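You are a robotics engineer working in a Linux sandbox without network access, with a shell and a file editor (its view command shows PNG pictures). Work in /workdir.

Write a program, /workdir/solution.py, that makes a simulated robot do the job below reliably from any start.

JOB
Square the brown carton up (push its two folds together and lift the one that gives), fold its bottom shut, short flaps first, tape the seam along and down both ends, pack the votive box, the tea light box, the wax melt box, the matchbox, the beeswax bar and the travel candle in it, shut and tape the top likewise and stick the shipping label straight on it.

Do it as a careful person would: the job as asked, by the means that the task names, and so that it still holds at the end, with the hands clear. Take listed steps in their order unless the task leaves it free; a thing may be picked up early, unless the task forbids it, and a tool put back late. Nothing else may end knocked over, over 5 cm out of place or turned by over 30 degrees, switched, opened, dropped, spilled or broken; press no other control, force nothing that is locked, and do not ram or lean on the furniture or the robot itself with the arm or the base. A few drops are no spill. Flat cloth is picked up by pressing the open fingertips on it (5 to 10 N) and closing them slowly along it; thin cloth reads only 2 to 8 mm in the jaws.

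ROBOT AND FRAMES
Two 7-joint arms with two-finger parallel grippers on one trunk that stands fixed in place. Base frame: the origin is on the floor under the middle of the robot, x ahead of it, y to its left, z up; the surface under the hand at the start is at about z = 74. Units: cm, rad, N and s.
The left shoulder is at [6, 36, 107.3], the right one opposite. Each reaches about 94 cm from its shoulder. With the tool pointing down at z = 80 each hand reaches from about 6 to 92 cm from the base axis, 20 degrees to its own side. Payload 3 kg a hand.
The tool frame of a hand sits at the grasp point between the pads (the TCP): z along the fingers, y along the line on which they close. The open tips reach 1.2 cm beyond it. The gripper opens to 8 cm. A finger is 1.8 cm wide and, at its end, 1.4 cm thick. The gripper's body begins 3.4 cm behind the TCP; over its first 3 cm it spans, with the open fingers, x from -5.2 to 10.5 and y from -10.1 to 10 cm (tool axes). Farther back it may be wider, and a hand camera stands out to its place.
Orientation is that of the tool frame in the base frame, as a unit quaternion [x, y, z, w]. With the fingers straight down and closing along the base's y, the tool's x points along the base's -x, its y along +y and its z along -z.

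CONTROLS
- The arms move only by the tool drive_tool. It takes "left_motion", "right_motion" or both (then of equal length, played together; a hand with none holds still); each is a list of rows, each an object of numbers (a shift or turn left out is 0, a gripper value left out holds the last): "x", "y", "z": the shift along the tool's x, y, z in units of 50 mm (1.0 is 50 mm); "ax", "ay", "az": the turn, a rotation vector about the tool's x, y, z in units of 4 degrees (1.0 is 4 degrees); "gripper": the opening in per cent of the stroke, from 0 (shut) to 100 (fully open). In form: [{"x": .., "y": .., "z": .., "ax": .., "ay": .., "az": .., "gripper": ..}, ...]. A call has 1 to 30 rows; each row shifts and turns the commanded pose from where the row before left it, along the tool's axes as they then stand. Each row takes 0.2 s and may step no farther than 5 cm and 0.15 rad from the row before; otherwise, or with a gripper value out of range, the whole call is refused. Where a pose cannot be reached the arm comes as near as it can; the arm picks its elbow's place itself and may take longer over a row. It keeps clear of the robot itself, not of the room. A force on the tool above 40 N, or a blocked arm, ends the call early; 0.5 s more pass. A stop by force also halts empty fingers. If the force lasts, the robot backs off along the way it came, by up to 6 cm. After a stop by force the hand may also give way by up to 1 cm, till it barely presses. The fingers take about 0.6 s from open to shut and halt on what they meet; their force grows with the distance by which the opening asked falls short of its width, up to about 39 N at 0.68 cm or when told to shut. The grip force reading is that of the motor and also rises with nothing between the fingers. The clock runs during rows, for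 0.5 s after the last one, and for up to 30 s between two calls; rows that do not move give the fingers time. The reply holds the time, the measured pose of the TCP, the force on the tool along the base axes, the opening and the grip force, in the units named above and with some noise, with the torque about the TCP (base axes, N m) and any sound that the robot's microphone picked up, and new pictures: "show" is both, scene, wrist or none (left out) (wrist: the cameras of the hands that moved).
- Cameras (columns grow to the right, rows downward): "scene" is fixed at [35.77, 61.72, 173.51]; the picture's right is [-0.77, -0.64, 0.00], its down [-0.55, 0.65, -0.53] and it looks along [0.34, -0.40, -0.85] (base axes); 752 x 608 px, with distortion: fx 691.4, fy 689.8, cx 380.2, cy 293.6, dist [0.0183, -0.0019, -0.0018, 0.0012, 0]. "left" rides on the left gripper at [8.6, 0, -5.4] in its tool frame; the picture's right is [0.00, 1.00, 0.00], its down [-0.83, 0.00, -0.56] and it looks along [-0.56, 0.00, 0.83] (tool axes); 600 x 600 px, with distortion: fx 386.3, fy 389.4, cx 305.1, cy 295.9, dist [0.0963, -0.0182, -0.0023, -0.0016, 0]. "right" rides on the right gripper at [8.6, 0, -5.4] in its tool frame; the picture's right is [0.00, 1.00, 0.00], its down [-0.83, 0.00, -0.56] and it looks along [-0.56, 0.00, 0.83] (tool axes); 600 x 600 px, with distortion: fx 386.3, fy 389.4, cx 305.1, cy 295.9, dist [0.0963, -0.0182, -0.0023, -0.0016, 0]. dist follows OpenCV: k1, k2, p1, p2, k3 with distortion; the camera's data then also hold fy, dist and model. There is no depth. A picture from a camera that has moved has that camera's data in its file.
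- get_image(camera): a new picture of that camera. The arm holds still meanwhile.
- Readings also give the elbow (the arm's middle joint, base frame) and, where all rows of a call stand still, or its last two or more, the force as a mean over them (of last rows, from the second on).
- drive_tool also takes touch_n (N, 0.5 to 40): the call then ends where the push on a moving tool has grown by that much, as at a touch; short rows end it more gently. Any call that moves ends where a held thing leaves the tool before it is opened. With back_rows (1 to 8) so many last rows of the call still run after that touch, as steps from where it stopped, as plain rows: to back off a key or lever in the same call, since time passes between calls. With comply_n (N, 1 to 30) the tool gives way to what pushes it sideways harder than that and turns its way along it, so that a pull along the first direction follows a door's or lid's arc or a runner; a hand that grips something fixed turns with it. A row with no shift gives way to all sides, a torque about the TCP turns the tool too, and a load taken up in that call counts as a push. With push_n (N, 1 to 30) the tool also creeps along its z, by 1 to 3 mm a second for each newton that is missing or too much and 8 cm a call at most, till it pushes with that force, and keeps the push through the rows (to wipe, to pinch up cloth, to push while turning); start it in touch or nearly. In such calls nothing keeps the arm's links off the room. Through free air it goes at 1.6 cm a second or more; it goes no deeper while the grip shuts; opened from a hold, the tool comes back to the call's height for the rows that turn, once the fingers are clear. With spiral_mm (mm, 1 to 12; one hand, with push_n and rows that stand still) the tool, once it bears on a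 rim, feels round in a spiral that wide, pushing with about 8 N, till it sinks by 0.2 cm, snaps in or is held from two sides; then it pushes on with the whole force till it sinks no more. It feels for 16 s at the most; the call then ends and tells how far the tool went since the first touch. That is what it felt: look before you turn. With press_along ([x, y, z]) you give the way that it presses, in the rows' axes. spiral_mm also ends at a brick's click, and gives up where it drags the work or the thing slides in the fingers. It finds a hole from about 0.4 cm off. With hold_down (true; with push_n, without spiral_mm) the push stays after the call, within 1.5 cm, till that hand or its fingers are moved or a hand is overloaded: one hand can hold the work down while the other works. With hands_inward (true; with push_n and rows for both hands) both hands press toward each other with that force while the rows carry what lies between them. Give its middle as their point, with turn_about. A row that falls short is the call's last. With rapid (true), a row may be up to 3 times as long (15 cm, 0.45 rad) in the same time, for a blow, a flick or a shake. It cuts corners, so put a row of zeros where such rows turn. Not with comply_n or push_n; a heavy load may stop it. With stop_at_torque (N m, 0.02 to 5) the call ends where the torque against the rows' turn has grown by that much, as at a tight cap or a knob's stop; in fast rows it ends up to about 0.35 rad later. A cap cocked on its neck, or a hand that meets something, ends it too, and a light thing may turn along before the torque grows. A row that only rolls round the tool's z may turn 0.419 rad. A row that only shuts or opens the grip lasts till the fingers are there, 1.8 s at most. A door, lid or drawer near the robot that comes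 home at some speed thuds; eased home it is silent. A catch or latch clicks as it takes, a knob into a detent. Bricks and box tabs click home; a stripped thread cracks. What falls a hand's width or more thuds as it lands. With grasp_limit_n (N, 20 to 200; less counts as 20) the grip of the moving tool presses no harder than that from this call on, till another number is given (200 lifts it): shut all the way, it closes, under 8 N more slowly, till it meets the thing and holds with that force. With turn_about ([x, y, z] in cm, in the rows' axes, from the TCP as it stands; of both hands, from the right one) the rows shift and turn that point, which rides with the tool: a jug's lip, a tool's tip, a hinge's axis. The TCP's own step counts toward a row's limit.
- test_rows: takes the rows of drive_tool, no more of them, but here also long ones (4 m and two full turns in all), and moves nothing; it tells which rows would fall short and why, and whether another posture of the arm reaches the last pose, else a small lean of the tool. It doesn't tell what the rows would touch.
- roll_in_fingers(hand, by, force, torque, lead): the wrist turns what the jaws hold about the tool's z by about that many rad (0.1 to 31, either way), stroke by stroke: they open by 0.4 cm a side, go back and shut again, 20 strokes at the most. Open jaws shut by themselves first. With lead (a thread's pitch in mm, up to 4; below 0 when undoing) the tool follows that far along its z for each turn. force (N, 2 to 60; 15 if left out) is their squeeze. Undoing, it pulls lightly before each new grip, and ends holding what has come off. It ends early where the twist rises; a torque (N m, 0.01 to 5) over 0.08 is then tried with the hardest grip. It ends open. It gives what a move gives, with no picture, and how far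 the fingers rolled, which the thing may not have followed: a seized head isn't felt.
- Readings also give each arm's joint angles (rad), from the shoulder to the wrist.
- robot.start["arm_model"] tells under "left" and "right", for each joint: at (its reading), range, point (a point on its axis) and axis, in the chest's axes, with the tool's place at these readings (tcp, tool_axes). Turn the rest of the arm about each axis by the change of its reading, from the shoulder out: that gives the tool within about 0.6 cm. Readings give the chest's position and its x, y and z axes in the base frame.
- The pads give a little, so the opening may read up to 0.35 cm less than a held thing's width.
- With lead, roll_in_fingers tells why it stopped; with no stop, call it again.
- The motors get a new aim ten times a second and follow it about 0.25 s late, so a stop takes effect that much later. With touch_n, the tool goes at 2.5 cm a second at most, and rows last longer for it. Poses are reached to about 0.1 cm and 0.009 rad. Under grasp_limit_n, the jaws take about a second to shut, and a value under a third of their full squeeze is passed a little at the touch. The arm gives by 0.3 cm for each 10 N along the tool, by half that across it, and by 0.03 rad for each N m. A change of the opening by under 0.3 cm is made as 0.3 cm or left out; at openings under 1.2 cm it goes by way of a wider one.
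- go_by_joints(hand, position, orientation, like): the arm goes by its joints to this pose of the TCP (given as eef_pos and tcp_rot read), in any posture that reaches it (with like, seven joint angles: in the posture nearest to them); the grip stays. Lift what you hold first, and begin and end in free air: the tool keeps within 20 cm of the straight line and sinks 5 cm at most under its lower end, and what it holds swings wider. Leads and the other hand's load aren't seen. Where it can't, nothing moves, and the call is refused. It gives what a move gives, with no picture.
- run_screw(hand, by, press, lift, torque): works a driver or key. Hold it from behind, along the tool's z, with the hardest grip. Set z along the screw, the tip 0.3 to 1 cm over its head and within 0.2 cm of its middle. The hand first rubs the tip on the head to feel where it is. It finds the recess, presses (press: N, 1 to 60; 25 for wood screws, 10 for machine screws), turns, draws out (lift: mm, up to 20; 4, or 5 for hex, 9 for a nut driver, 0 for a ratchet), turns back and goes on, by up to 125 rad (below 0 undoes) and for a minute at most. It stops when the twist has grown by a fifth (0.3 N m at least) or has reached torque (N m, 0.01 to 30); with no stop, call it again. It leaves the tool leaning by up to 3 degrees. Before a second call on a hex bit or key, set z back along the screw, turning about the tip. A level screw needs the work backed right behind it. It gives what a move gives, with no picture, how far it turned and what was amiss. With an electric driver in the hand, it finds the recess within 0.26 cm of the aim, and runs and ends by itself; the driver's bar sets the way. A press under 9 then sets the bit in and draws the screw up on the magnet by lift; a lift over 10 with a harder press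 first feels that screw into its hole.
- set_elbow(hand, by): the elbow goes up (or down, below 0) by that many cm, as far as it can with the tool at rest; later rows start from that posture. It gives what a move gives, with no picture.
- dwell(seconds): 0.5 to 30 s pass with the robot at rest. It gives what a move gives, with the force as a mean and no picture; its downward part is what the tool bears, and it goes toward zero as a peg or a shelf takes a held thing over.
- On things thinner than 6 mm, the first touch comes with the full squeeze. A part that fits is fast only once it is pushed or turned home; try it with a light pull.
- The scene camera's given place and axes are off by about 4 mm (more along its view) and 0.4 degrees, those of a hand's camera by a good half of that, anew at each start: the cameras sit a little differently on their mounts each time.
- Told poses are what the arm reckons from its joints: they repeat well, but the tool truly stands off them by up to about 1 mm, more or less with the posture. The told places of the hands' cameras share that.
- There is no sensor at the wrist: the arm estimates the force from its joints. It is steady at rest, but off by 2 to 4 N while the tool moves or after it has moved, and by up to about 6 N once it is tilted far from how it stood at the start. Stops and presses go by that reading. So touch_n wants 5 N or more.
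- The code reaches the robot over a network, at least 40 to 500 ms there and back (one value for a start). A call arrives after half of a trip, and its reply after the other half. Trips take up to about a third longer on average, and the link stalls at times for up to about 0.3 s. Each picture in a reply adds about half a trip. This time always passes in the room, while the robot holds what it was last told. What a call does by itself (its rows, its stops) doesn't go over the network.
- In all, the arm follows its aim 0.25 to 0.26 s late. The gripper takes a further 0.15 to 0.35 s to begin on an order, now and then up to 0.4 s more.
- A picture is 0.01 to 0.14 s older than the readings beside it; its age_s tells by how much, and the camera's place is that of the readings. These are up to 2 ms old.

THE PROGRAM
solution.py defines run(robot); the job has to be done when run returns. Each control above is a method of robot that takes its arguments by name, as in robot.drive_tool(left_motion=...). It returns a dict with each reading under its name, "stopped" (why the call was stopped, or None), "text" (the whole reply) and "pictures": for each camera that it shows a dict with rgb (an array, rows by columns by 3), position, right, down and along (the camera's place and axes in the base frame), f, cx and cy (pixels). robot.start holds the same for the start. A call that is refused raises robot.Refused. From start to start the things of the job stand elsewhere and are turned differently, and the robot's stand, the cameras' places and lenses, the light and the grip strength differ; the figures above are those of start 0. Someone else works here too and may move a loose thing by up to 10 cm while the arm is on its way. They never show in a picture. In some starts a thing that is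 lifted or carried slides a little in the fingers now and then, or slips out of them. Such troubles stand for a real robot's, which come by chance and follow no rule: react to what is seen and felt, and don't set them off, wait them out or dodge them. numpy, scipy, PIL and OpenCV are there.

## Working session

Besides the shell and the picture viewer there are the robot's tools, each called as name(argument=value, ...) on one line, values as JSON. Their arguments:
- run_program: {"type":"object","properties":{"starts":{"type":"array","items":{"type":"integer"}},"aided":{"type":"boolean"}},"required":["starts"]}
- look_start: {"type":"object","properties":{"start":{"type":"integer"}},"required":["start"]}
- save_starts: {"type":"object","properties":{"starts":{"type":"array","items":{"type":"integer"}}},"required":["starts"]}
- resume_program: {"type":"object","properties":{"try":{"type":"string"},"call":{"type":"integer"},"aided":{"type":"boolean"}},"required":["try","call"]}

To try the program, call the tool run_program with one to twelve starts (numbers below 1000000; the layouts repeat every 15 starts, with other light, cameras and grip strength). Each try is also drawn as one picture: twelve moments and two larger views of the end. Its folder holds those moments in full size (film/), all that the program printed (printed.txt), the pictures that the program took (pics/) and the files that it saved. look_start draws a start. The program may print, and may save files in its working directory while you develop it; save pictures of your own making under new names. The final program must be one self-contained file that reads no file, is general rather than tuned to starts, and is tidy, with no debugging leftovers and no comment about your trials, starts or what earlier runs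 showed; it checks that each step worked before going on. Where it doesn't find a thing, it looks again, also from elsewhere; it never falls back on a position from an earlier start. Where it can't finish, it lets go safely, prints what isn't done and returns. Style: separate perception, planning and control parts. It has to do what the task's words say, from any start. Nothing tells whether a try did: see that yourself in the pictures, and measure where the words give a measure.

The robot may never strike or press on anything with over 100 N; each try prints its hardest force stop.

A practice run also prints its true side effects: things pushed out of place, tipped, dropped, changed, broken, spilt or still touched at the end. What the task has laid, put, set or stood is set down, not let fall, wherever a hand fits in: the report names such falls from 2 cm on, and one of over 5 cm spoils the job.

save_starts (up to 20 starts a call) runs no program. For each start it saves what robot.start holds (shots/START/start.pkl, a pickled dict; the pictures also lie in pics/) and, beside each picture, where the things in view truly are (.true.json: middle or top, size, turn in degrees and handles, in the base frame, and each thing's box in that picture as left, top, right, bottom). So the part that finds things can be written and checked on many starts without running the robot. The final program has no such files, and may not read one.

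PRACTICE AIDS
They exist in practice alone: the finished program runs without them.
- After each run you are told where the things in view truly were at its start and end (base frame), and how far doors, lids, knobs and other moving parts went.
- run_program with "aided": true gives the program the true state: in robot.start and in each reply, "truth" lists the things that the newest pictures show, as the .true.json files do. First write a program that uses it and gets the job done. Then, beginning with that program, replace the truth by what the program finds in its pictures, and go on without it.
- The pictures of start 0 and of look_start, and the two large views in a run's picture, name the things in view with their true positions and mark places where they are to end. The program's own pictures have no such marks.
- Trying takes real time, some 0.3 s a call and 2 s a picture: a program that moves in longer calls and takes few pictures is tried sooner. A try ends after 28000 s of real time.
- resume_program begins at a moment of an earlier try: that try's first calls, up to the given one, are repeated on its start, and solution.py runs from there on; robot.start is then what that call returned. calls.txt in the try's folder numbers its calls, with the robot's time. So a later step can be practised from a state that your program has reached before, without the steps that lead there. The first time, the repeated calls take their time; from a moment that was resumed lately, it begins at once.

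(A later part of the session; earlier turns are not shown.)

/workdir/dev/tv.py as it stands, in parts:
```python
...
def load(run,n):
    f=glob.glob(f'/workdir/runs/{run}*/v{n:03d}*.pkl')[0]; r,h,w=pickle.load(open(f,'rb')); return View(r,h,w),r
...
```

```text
truly, parts that move: brown carton right bottom flap turns from 90 (shut) to 0 (open) degrees: -0 at the start, -0 to 121.5 on the way, 89.8 at the end; brown carton back bottom flap turns from 90 (shut) to 0 (open) degrees: 0 at the start, -2.6 to 90.3 on the way, 90 at the end; brown carton back wall turns from 90 (shut) to 0 (open) degrees: 178 at the start, 45 to 178 on the way, 91.5 at the end; brown carton back top flap turns from 90 (shut) to 0 (open) degrees: 0 at the start, -90.2 to 90.3 on the way, 90.1 at the end; brown carton front bottom flap turns from 90 (shut) to 0 (open) degrees: 0 at the start, -1.5 to 90.3 on the way, 90 at the end; brown carton left bottom flap turns from 90 (shut) to 0 (open) degrees: 0 at the start, 0 to 117.3 on the way, 89.7 at the end; brown carton left wall turns from 90 (shut) to 0 (open) degrees: 2 at the start, 2 to 110.6 on the way, 88.5 at the end; brown carton left top flap turns from 90 (shut) to 0 (open) degrees: 0 at the start, 0 to 118.7 on the way, 90 at the end
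The carton is packed, taped and labelled.

start 117: the program ran to its end; ended at 1791 s after 842 calls; force stops 0; side effects: none; picture: runs/111_start117/film.png
truly, at the start (base frame, cm): brown carton middle [72.7, 9.3, 74.2], turned -98.0 degrees; votive box middle [71.5, 46.7, 76.1], turned -11.0 degrees; brown carton inside top [68.3, 9.9, 82.3], turned -98.0 degrees; tea light box middle [86.1, 34.2, 75.7], turned 169.0 degrees; wax melt box middle [83.6, 43.8, 75.4], turned 125.0 degrees; matchbox middle [91.7, 13.8, 74.9], turned -124.0 degrees; beeswax bar middle [89.8, 25.1, 75.1], turned 21.0 degrees; travel candle middle [58.8, 43.9, 75.8], turned 21.0 degrees; shipping label middle [77.5, -44.0, 81.5], turned -90.0 degrees; brown carton back bottom flap middle [61.3, -5.2, 75.1], turned to 0.0 degrees (shut 90.0, open 0.0); brown carton right bottom flap middle [61.3, -8.3, 74.5], turned to -0.0 degrees (shut 90.0, open 0.0); brown carton back wall middle [70.4, -6.6, 75.1], turned to 178.0 degrees (shut 90.0, open 0.0); brown carton back top flap middle [79.4, -7.9, 75.1], turned to 0.0 degrees (shut 90.0, open 0.0); red tape gun middle [73.9, -29.1, 76.9], turned 10.0 degrees; brown carton left bottom flap middle [64.4, 13.5, 74.8], turned to 0.0 degrees (shut 90.0, open 0.0); brown carton front bottom flap middle [63.6, 10.6, 74.2], turned to 0.0 degrees (shut 90.0, open 0.0)
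truly, at the end (base frame, cm): brown carton middle [62.8, 16.2, 79.2], turned 0.0 degrees; shipping label middle [63.7, 4.4, 84.5], turned -90.0 degrees; brown carton left top flap middle [55.9, 8.2, 83.9], turned to 90.0 degrees (shut 90.0, open 0.0); brown carton front top flap middle [62.8, 12.1, 84.3], turned to 90.3 degrees (shut 90.0, open 0.0); brown carton left wall middle [51.9, 8.0, 79.2], turned to 88.0 degrees (shut 90.0, open 0.0); brown carton back top flap middle [63.3, 3.9, 84.3], turned to 90.1 degrees (shut 90.0, open 0.0); brown carton right top flap middle [70.2, 7.9, 83.9], turned to 90.0 degrees (shut 90.0, open 0.0); brown carton front bottom flap middle [62.8, 12.1, 74.2], turned to 90.0 degrees (shut 90.0, open 0.0); brown carton back wall middle [63.3, -0.2, 79.2], turned to 92.0 degrees (shut 90.0, open 0.0); brown carton right wall middle [74.2, 8.0, 79.2], turned to 88.0 degrees (shut 90.0, open 0.0); brown carton back bottom flap middle [63.3, 3.9, 74.2], turned to 90.0 degrees (shut 90.0, open 0.0)
truly, parts that move: brown carton back bottom flap turns from 90 (shut) to 0 (open) degrees: 0 at the start, -2.8 to 90.3 on the way, 90 at the end; brown carton right bottom flap turns from 90 (shut) to 0 (open) degrees: -0 at the start, -0 to 119.8 on the way, 89.7 at the end; brown carton back wall turns from 90 (shut) to 0 (open) degrees: 178 at the start, 45 to 178 on the way, 92 at the end; brown carton back top flap turns from 90 (shut) to 0 (open) degrees: 0 at the start, -90.2 to 90.3 on the way, 90.1 at the end; brown carton left bottom flap turns from 90 (shut) to 0 (open) degrees: 0 at the start, 0 to 120.7 on the way, 89.7 at the end; brown carton front bottom flap turns from 90 (shut) to 0 (open) degrees: 0 at the start, -1.5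 to 90.3 on the way, 90 at the end; brown carton left wall turns from 90 (shut) to 0 (open) degrees: 2 at the start, 2 to 108.8 on the way, 88 at the end; brown carton right wall turns from 90 (shut) to 0 (open) degrees: 2 at the start, 2 to 135 on the way, 88 at the end
Trying again: stopped in row 16 (right hand): the held thing left the tool; the commanded pose is now the measured one
Could not put it back: the gun has slipped out of the fingers
Trying again: the tape gun lies out of reach
Trying again: the tape gun does not get back to its place
Trying again: stopped in row 12 (left hand): the held thing left the tool; the commanded pose is now the measured one
The carton is packed, taped and labelled.

start 118: the program ran to its end; ended at 1041 s after 572 calls; force stops 0; side effects: none; picture: runs/111_start118/film.png
truly, at the start (base frame, cm): brown carton middle [64.2, 15.3, 74.2], turned -82.0 degrees; votive box middle [58.6, 44.3, 76.1], turned -99.0 degrees; brown carton inside top [59.8, 14.7, 82.3], turned -82.0 degrees; tea light box middle [72.5, 55.8, 75.7], turned 121.0 degrees; wax melt box middle [82.8, 26.6, 75.4], turned -94.0 degrees; matchbox middle [91.5, 50.8, 74.9], turned 168.0 degrees; beeswax bar middle [69.1, 42.1, 75.1], turned 102.0 degrees; travel candle middle [78.7, 40.8, 75.8], turned 153.0 degrees; shipping label middle [69.4, -37.1, 81.5], turned -117.0 degrees; brown carton back wall middle [66.3, -0.5, 75.1], turned to 178.0 degrees (shut 90.0, open 0.0); red tape gun middle [78.5, -17.7, 76.9], turned 6.0 degrees; brown carton back top flap middle [75.3, 0.7, 75.1], turned to 0.0 degrees (shut 90.0, open 0.0); brown carton back bottom flap middle [57.2, -1.7, 75.1], turned to 0.0 degrees (shut 90.0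, open 0.0); label feeder middle [71.7, -38.3, 77.7], turned -117.0 degrees; brown carton front top flap middle [73.2, 16.5, 74.2], turned to 0.0 degrees (shut 90.0, open 0.0); brown carton front bottom flap middle [55.1, 14.1, 74.2], turned to 0.0 degrees (shut 90.0, open 0.0)
truly, at the end (base frame, cm): brown carton middle [62.6, 16.0, 79.2], turned -1.0 degrees; shipping label middle [62.9, 4.1, 84.5], turned -90.0 degrees; brown carton left top flap middle [55.6, 8.0, 83.9], turned to 90.0 degrees (shut 90.0, open 0.0); brown carton front top flap middle [62.5, 11.9, 84.3], turned to 90.3 degrees (shut 90.0, open 0.0); brown carton left wall middle [51.5, 8.0, 79.2], turned to 88.3 degrees (shut 90.0, open 0.0); brown carton back top flap middle [62.8, 3.7, 84.3], turned to 90.1 degrees (shut 90.0, open 0.0); brown carton right top flap middle [69.8, 7.5, 83.9], turned to 90.0 degrees (shut 90.0, open 0.0); brown carton front bottom flap middle [62.5, 11.9, 74.2], turned to 90.0 degrees (shut 90.0, open 0.0); brown carton back wall middle [62.7, -0.4, 79.2], turned to 91.7 degrees (shut 90.0, open 0.0); brown carton right wall middle [73.9, 7.6, 79.2], turned to 88.3 degrees (shut 90.0, open 0.0); brown carton back bottom flap middle [62.8, 3.7, 74.2], turned to 90.0 degrees (shut 90.0, open 0.0); label feeder middle [71.7, -38.3, 77.7], turned -118.0 degrees
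truly, parts that move: brown carton back wall turns from 90 (shut) to 0 (open) degrees: 178 at the start, 45 to 178 on the way, 91.7 at the end; brown carton back top flap turns from 90 (shut) to 0 (open) degrees: 0 at the start, -90.5 to 90.3 on the way, 90.1 at the end; brown carton back bottom flap turns from 90 (shut) to 0 (open) degrees: 0 at the start, -2.7 to 90.3 on the way, 90 at the end; brown carton front top flap turns from 90 (shut) to 0 (open) degrees: 0 at the start, -90 to 90.3 on the way, 90.3 at the end; brown carton front bottom flap turns from 90 (shut) to 0 (open) degrees: 0 at the start, -1.5 to 90.3 on the way, 90 at the end; brown carton left wall turns from 90 (shut) to 0 (open) degrees: 2 at the start, 2 to 109.2 on the way, 88.3 at the end; brown carton left bottom flap turns from 90 (shut) to 0 (open) degrees: 0 at the start, 0 to 119.4 on the way, 89.7 at the end; brown carton left top flap turns from 90 (shut) to 0 (open) degrees: 0 at the start, 0 to 120.7 on the way, 90 at the end
Trying again: the goods are not where they were seen
The carton is packed, taped and labelled.
```

```bash
cd /workdir/dev; cat ends.py; python ends.py 111; ls ../runs/111_start107 ../runs/111_start107/film; ls ../runs/111_start107/pics | tail -12
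```

```text
"""ends.py RUN: for each start, the last view into the packed carton and the last views of the shut one"""
import sys,glob,json,cv2,numpy as np
tiles=[]
for d in sorted(glob.glob(f'/workdir/runs/{sys.argv[1]}*'),key=lambda d:int(d.split('start')[1])):
    P=[(f[:-5]+'.png',json.load(open(f))) for f in sorted(glob.glob(d+'/pics/*.json')) if not f.endswith('.true.json')]
    L=[f for f,j in P if 'left' in f]; R=[f for f,j in P if 'right' in f]
    inside=[f for f,j in P if 'left' in f and abs(j['position'][0]-62)<4 and 8<j['position'][1]<26 and 101<j['position'][2]<109.5]
    row=[cv2.imread(f) for f in ((inside or L)[-1],L[-1],R[-2])]
    row=[row[0][0:480,60:540],row[1][20:380,120:480],row[2][20:380,120:480]]
    t=np.hstack([cv2.resize(i,(270,270),interpolation=cv2.INTER_AREA) for i in row]); cv2.putText(t,d.split('start')[1],(4,22),0,0.8,(255,255,0),2); tiles.append(t)
tiles+=[tiles[0]*0]*(len(tiles)%2)
cv2.imwrite('m.png',np.vstack([np.hstack(tiles[i:i+2]) for i in range(0,len(tiles),2)]))
../runs/111_start107:
calls.txt
film
film.png
pics
printed.txt
solution.py

../runs/111_start107/film:
00_0s.png
01_41s.png
02_80s.png
03_116s.png
04_175s.png
05_250s.png
06_393s.png
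07_544s.png
08_708s.png
09_828s.png
10_973s.png
11_1092s.png
617_right.json
617_right.png
630_right.json
630_right.png
640_left.json
640_left.png
647_right.json
647_right.png
649_right.json
649_right.png
651_right.json
651_right.png
```

View /workdir/dev/m.png

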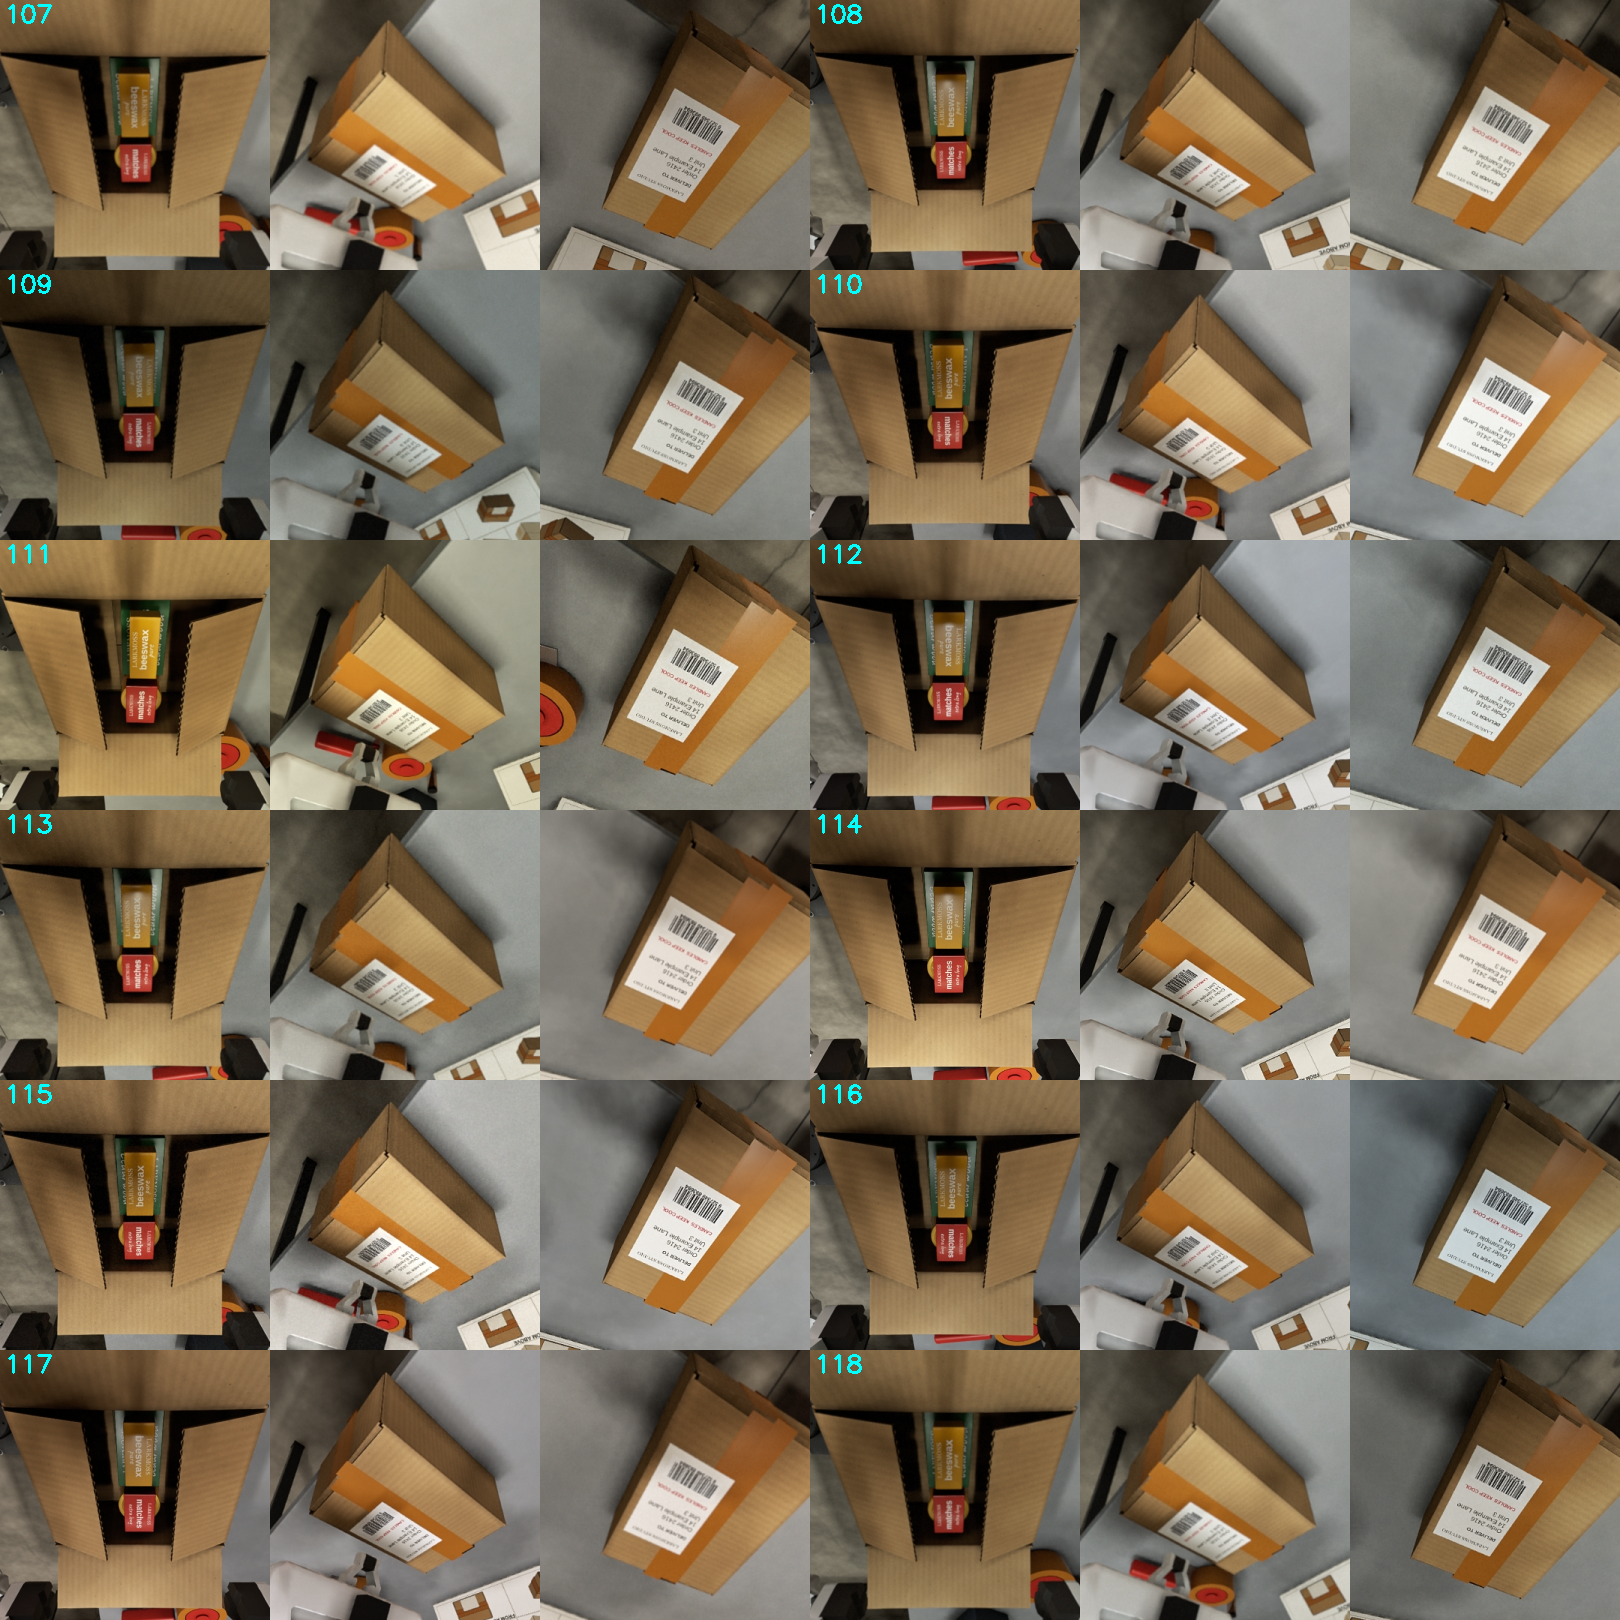

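```bash
cd /workdir/runs; for s in 111 107 108 117; do echo "== $s"; grep -v -E "s (drive_tool|get_image|go_by_joints|test_rows)$" 111_start$s/calls.txt | head -12; done; sed -n 1,5p 111_start111/calls.txt; head -c 700 111_start111/pics/$(ls 111_start111/pics | grep json | sed -n 20p); ls 111_start111/pics | grep png | tr '\n' ' ' | sed 's/.png//g; s/_left/l/g; s/_right/r/g'
```

```text
== 111
== 107
== 108
== 117
1 0.9 s drive_tool
2 3.4 s go_by_joints
3 3.6 s get_image
4 5.8 s go_by_joints
5 6.1 s get_image
{"position": [40.12, -6.08, 112.09], "right": [-0.8081, 0.589, -0.0034], "down": [0.3767, 0.5213, 0.7657], "along": [0.4528, 0.6175, -0.6432], "f": 386.3, "cx": 305.1, "cy": 295.9, "fy": 389.4, "dist": [0.0963, -0.0182, -0.0023, -0.0016, 0], "model": "radial", "age_s": 0.071}000l 000r 000_scene 003r 006r 010l 012l 014l 018l 027l 039l 042l 050l 062l 064l 067l 069r 078l 081l 083r 087l 088r 111l 113l 118r 121l 122r 144l 148r 150l 153l 155r 158l 159r 171l 174r 176l 178r 181l 182r 190l 193r 197l 198r 218r 220r 222r 227r 230r 264r 268r 277l 283r 287l 290r 292l 294l 296r 301l 302r 316l 318r 320l 322r 324l 325r 334l 338r 341l 343l 351l 360l 363l 369l 378l 383l 385r 388l 391l 398l 406l 410l 413l 420l 428l 432l 434l 441l 449l 453l 455l 462l 469l 474l 476l 482l 489l 493l 495r 498l 499r 507l 511r 513l 514r 533r 535r 538r 542r 546r 562r 566r 578l 581r 586r 589r 593r 597r 628r 632r 643l 649r 652l 656l 658r 666r 670r 683r 692l 699r 701r 703r 
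```

View /workdir/runs/111_start111/film.png

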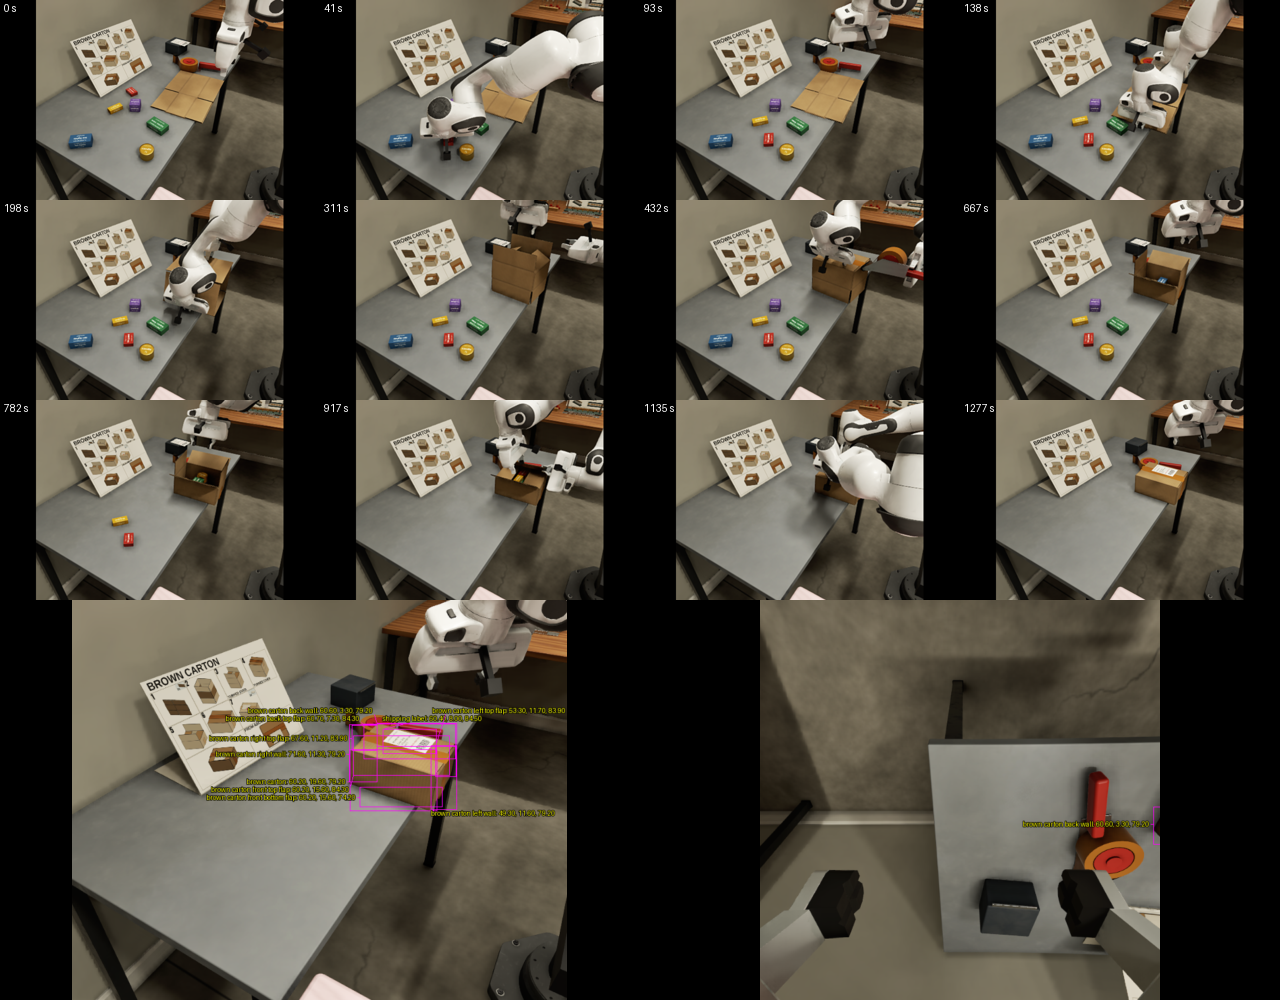

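```bash
cd /workdir/runs/111_start111; python - <<'EOF'
L=[l.split() for l in open('calls.txt')]
import glob,re
pics=sorted(re.findall(r'(\d+)_(left|right)\.png', ' '.join(glob.glob('pics/*.png'))))
print(len(L), len(pics))
g=[int(l[0]) for l in L if l[3]=='get_image']
m=dict(zip(g,[p[0]+p[1][0] for p in pics if p[0]!='000']))
out=[]
for i,l in enumerate(L):
    n=int(l[0])
    if 490<=n<=535 or 205<=n<=245: out.append(f"{n}:{float(l[1])-float(L[i-1][1]):.1f}{l[3][0] if l[3]!='get_image' else '['+m[n]+']'}")
print(' '.join(out))
EOF
```

```text
644 131
205:1.5d 206:0.9d 207:0.9d 208:1.5d 209:2.0d 210:4.7d 211:1.0d 212:1.5d 213:2.3d 214:6.8d 215:2.9d 216:3.5d 217:4.3d 218:4.0d 219:2.5d 220:2.8d 221:1.5d 222:1.6d 223:1.8d 224:0.4[264r] 225:7.1d 226:3.1d 227:1.0d 228:0.2[268r] 229:1.3d 230:2.8d 231:1.7d 232:1.2d 233:1.5d 234:1.3d 235:2.3g 236:0.2[277l] 237:2.3d 238:2.5d 239:2.9g 240:1.5g 241:1.3d 242:0.3[283r] 243:6.1d 244:0.9d 245:0.3[287l] 490:3.1d 491:0.3[546r] 492:2.3d 493:0.9d 494:0.9d 495:1.0d 496:0.9d 497:1.1d 498:1.5d 499:1.4d 500:3.5d 501:1.4d 502:1.5d 503:0.9d 504:0.9d 505:1.6d 506:1.0d 507:0.2[562r] 508:7.9d 509:2.5d 510:0.9d 511:0.2[566r] 512:1.3d 513:2.7d 514:2.2d 515:1.1d 516:1.0d 517:1.5d 518:1.3d 519:1.5d 520:1.8d 521:3.5g 522:0.2[578l] 523:2.6g 524:1.4d 525:0.2[581r] 526:3.6d 527:1.8d 528:2.3d 529:2.0g 530:0.3[586r] 531:2.9d 532:0.9d 533:0.3[589r] 534:2.8d 535:1.6d
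```

```bash
cd /workdir/dev; cat > far.py <<'EOF'
"""far.py RUN: for each start, the far wall after the bottom's and after the top's tape, and the taped bottom from the near side"""
import sys,glob,json,cv2,numpy as np
tiles=[]
for d in sorted(glob.glob(f'/workdir/runs/{sys.argv[1]}*'),key=lambda d:int(d.split('start')[1])):
    P=[(f[:-5]+'.png',json.load(open(f))) for f in sorted(glob.glob(d+'/pics/*.json')) if not f.endswith('.true.json')]
    far=[i for i,(f,j) in enumerate(P) if 'left' in f and j['position'][0]>82 and j['along'][0]<-0.1 and 0<j['position'][1]<20 and j['position'][2]>100]
    b=max(i for i in far if P[i][1]['position'][2]>109); t=far[-1]
    row=[cv2.imread(P[b-1][0])[20:420,100:500],cv2.imread(P[b][0])[100:600,50:550],cv2.imread(P[t][0])[100:600,50:550]]
    t=np.hstack([cv2.resize(i,(250,250),interpolation=cv2.INTER_AREA) for i in row]); cv2.putText(t,d.split('start')[1],(4,22),0,0.8,(255,255,0),2); tiles.append(t)
tiles+=[tiles[0]*0]*(len(tiles)%2)
cv2.imwrite('m.png',np.vstack([np.hstack(tiles[i:i+2]) for i in range(0,len(tiles),2)]))
EOF
python far.py 111
```

```text
(no output)
```

View /workdir/dev/m.png

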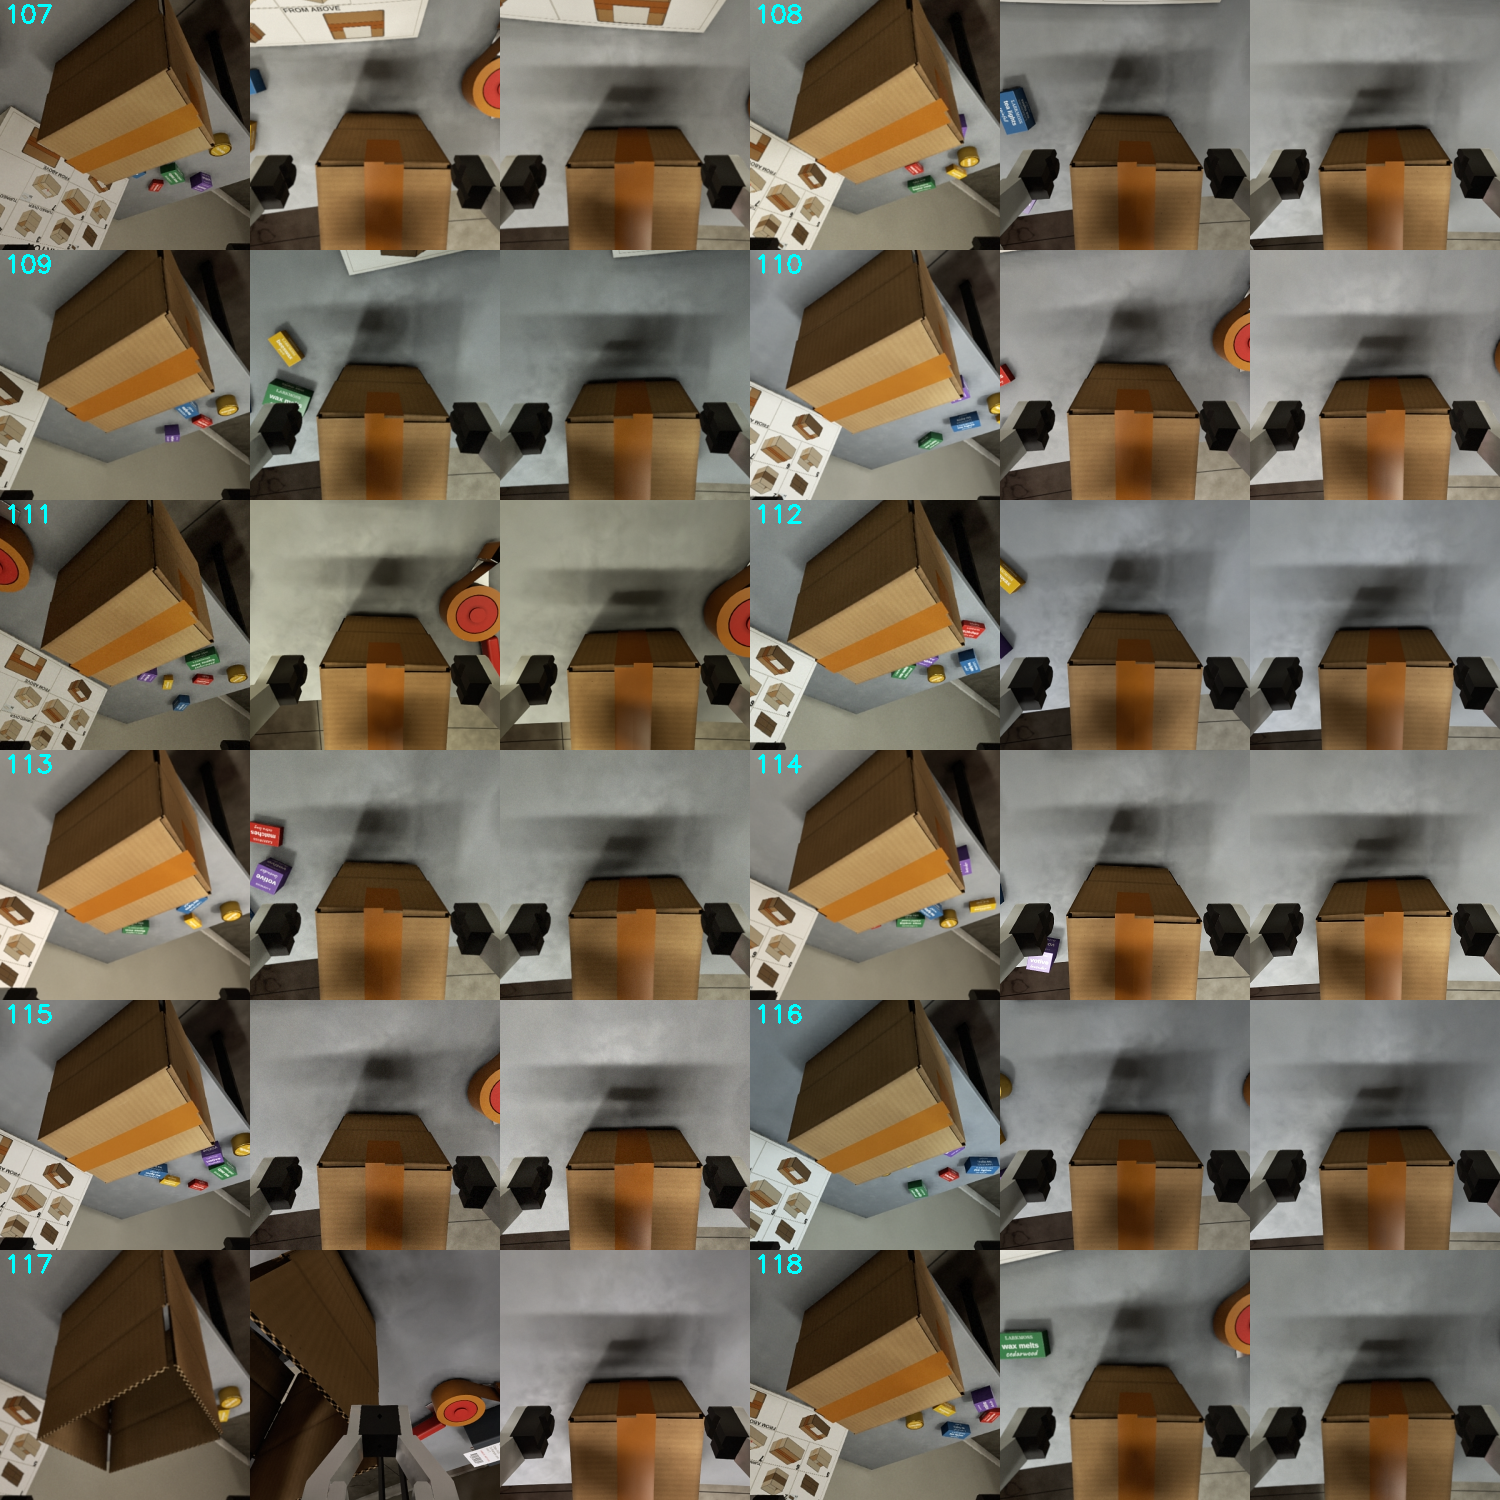

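```bash
cd /workdir/runs/111_start117; python - <<'EOF'
import glob,json,cv2,numpy as np
P=[(f[:-5]+'.png',json.load(open(f))) for f in sorted(glob.glob('pics/*.json')) if not f.endswith('.true.json')]
far=[i for i,(f,j) in enumerate(P) if 'left' in f and j['position'][0]>80 and j['along'][0]<-0.1 and 0<j['position'][1]<22 and j['position'][2]>100]
print([(P[i][0][5:8],np.round(P[i][1]['position']).tolist()) for i in far])
print(' '.join(f[5:8]+f[9] for f,j in P))
b=far[-2]
cv2.imwrite('/workdir/dev/m2.png',np.hstack([cv2.resize(cv2.imread(P[i][0]),(420,420)) for i in (b-2,b-1,b)]))
EOF
```

```text
[('183', [82.0, 14.0, 109.0]), ('753', [82.0, 14.0, 101.0]), ('849', [88.0, 9.0, 106.0])]
000l 000r 000s 002r 004r 008l 010l 013l 016l 025l 037l 042l 054l 065l 067l 070l 072r 082l 084l 086r 089l 090r 113l 115l 119r 122l 123r 143l 148r 150l 152l 154r 159l 160r 170l 176r 178l 180r 183l 184r 192l 195r 199l 200r 220r 222r 224r 228r 237r 239r 241r 244r 246r 248r 253l 255r 259r 261r 263r 265r 267r 271l 282r 284r 286r 288r 290r 292r 296l 307r 310r 312r 314r 316r 318r 321l 332r 334r 336r 338r 340r 342r 346l 357r 360r 362r 364r 366r 368r 371l 384r 386r 398r 400r 412l 415r 418r 420l 422r 425l 426r 444r 446r 449r 454r 458r 491r 495r 504l 508r 510l 513r 515l 517l 519r 524l 525r 539l 541r 543l 545r 547l 548r 557l 561r 564l 566l 572l 581l 583l 591l 600l 604l 606r 609l 611l 617l 624l 629l 631l 637l 644l 648l 651l 657l 667l 669l 676l 683l 687l 689l 700l 703r 706l 708l 715l 723l 727l 729l 736l 744l 748l 750r 753l 754r 762l 766r 768l 769r 788r 790r 792r 796r 799r 829r 832r 842l 846r 849l 853l 855r 865r 869r 882r 891l 897r 899r 901r
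```

View /workdir/dev/m2.png

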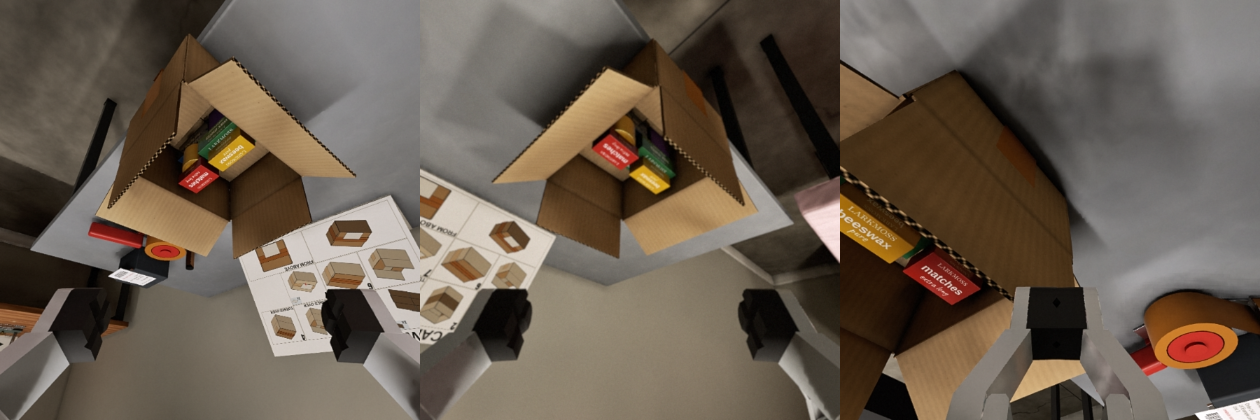

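View /workdir/runs/111_start117/film.png

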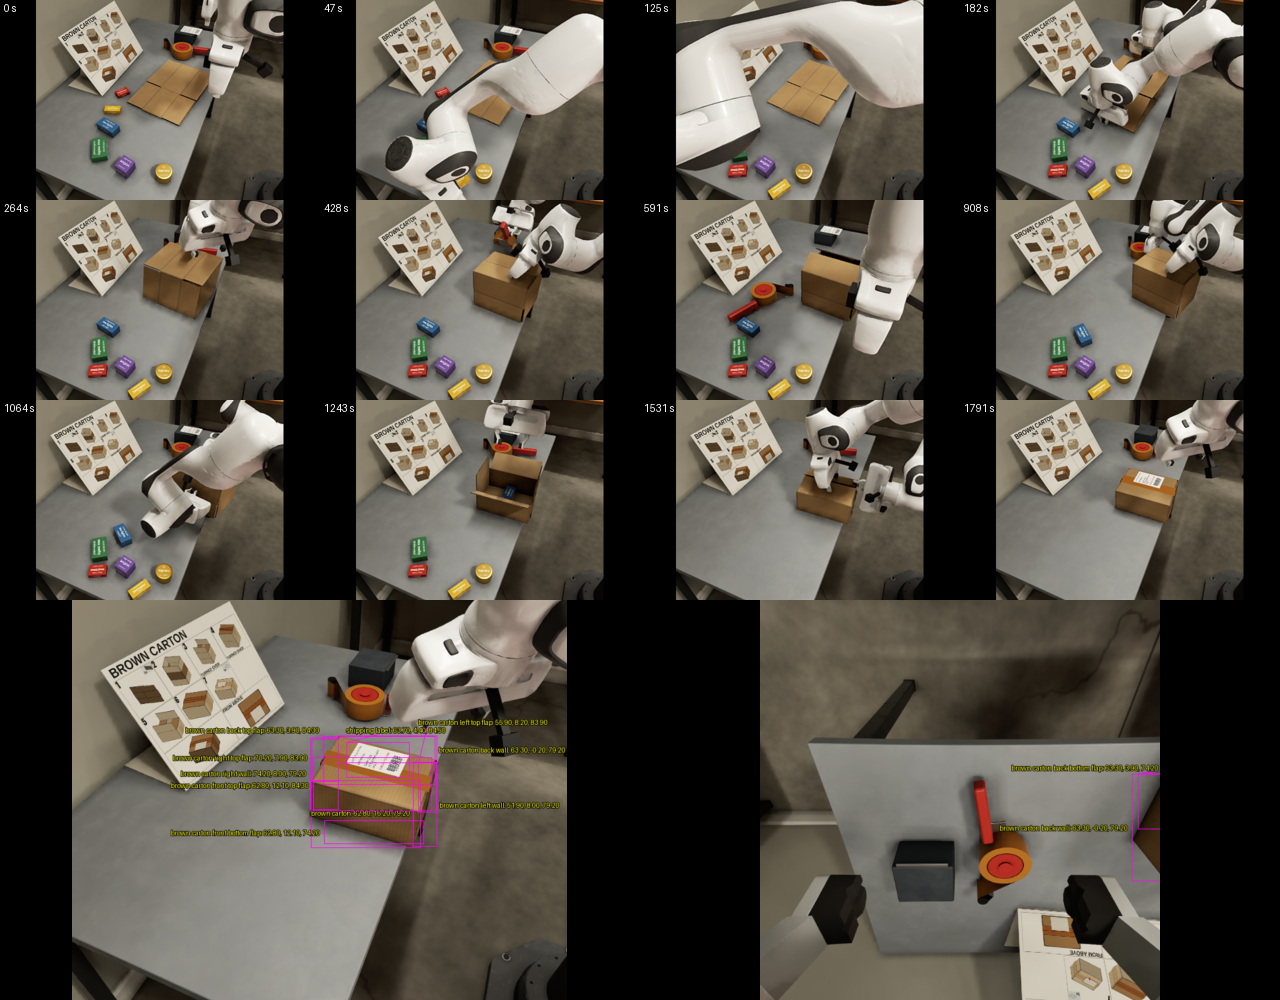

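```bash
cd /workdir/runs; for s in 107 108; do ls 111_start$s/pics | grep png | tr '\n' ' ' | sed 's/.png//g; s/_left/l/g; s/_right/r/g'; echo; echo; done; python - <<'EOF'
import cv2,numpy as np
cv2.imwrite('/workdir/dev/m2.png',np.hstack([cv2.resize(cv2.imread(f'111_start117/pics/{n}.png'),(330,330),interpolation=cv2.INTER_AREA) for n in ('508_right','510_left','689_left','706_left')]))
EOF
```

```text
000l 000r 000_scene 003r 005r 010l 012l 015l 017l 019l 022r 031l 034l 036r 040l 041r 066l 068l 073r 077l 078r 102l 106r 109l 111l 113r 117l 118r 129l 133r 135l 137r 140l 141r 150l 156r 158l 159r 180r 182r 184r 189r 195r 227r 231r 240l 244r 246l 250r 252l 254l 256r 261l 262r 277l 279r 281l 283r 285l 286r 295l 299r 302l 305l 314l 324l 328l 330r 333l 335l 342l 349l 353l 356l 363l 370l 374l 377l 384l 391l 395l 397l 405l 414l 416l 424l 431l 435l 437l 447l 450l 457l 466l 468l 475l 482l 486l 488r 490l 491r 500l 506r 508l 509r 528r 530r 532r 537r 541r 576r 580r 591l 595r 598l 602l 604r 613r 617r 630r 640l 647r 649r 651r 

000l 000r 000_scene 003r 006r 011l 013l 016l 019l 029l 040l 042l 045l 047r 056l 059l 061r 065l 066r 090l 092l 097r 100l 101r 122l 127r 129l 131l 134r 137l 138r 150l 153r 155l 157r 160l 161r 169l 175r 178l 179r 199r 201r 203r 208r 211r 244r 249r 257l 261r 264l 267r 269l 271l 273r 279l 280r 294l 296r 298l 300r 302l 303r 312l 316r 319l 321l 328l 337l 341l 349l 359l 363l 365r 368l 370l 379l 386l 390l 392l 399l 406l 410l 413l 423l 425l 431l 441l 444l 450l 457l 461l 464l 471l 478l 482l 485l 492l 499l 503l 505r 507l 508r 517l 521r 523l 524r 543r 545r 547r 551r 554r 586r 590r 600l 604r 606l 610l 612r 621r 625r 639r 650l 656r 658r 660r 
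```

View /workdir/dev/m2.png

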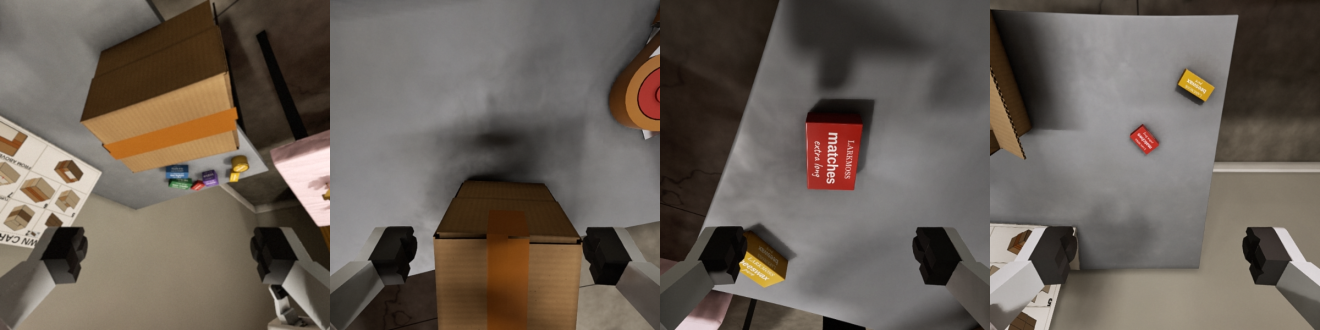

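```bash
cd /workdir/runs; python - <<'EOF'
import cv2,numpy as np
def t(s,n): 
    i=cv2.resize(cv2.imread(f'111_start{s}/pics/{n}_left.png'),(240,240),interpolation=cv2.INTER_AREA); cv2.putText(i,f'{s}/{n}',(4,18),0,0.6,(255,255,0),2); return i
cv2.imwrite('/workdir/dev/m2.png',np.vstack([np.hstack([t(107,n) for n in (435,437,447,450,466,468)]),np.hstack([t(108,n) for n in (410,413,423,425,441,444)])]))
EOF
```

```text
(no output)
```

View /workdir/dev/m2.png

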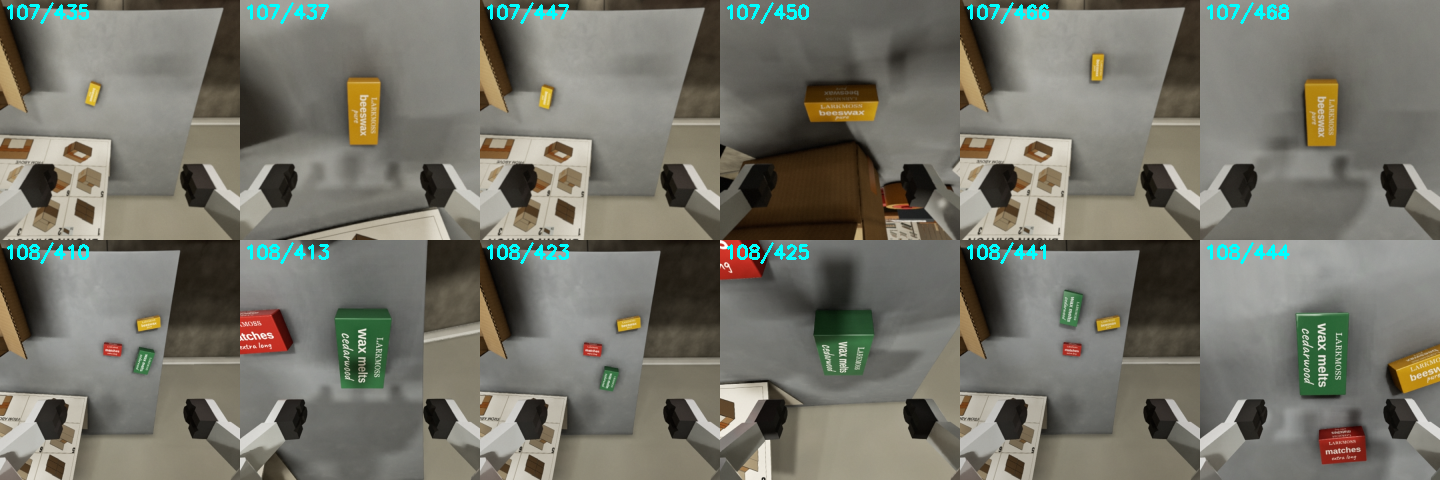

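```bash
cd /workdir; cmp solution.py runs/111_start118/solution.py && cmp solution.py bak/final_111.py && echo "identical to the tested file"; grep -n -E "^(import|from) " solution.py; echo "file access / debug / truth:"; grep -n -E "\bopen\(|pickle|truth|DBG|say\(|#D|imwrite|sleep|dwell" solution.py; echo "(end)"; python -m py_compile solution.py && wc -l solution.py
```

```text
identical to the tested file
6:import contextlib
7:import itertools
8:import math
10:import cv2
11:import numpy as np
12:from scipy.ndimage import grey_erosion, map_coordinates
13:from scipy.optimize import least_squares
14:from scipy.spatial import cKDTree
15:from scipy.spatial.transform import Rotation
file access / debug / truth:
(end)
2375 solution.py
```

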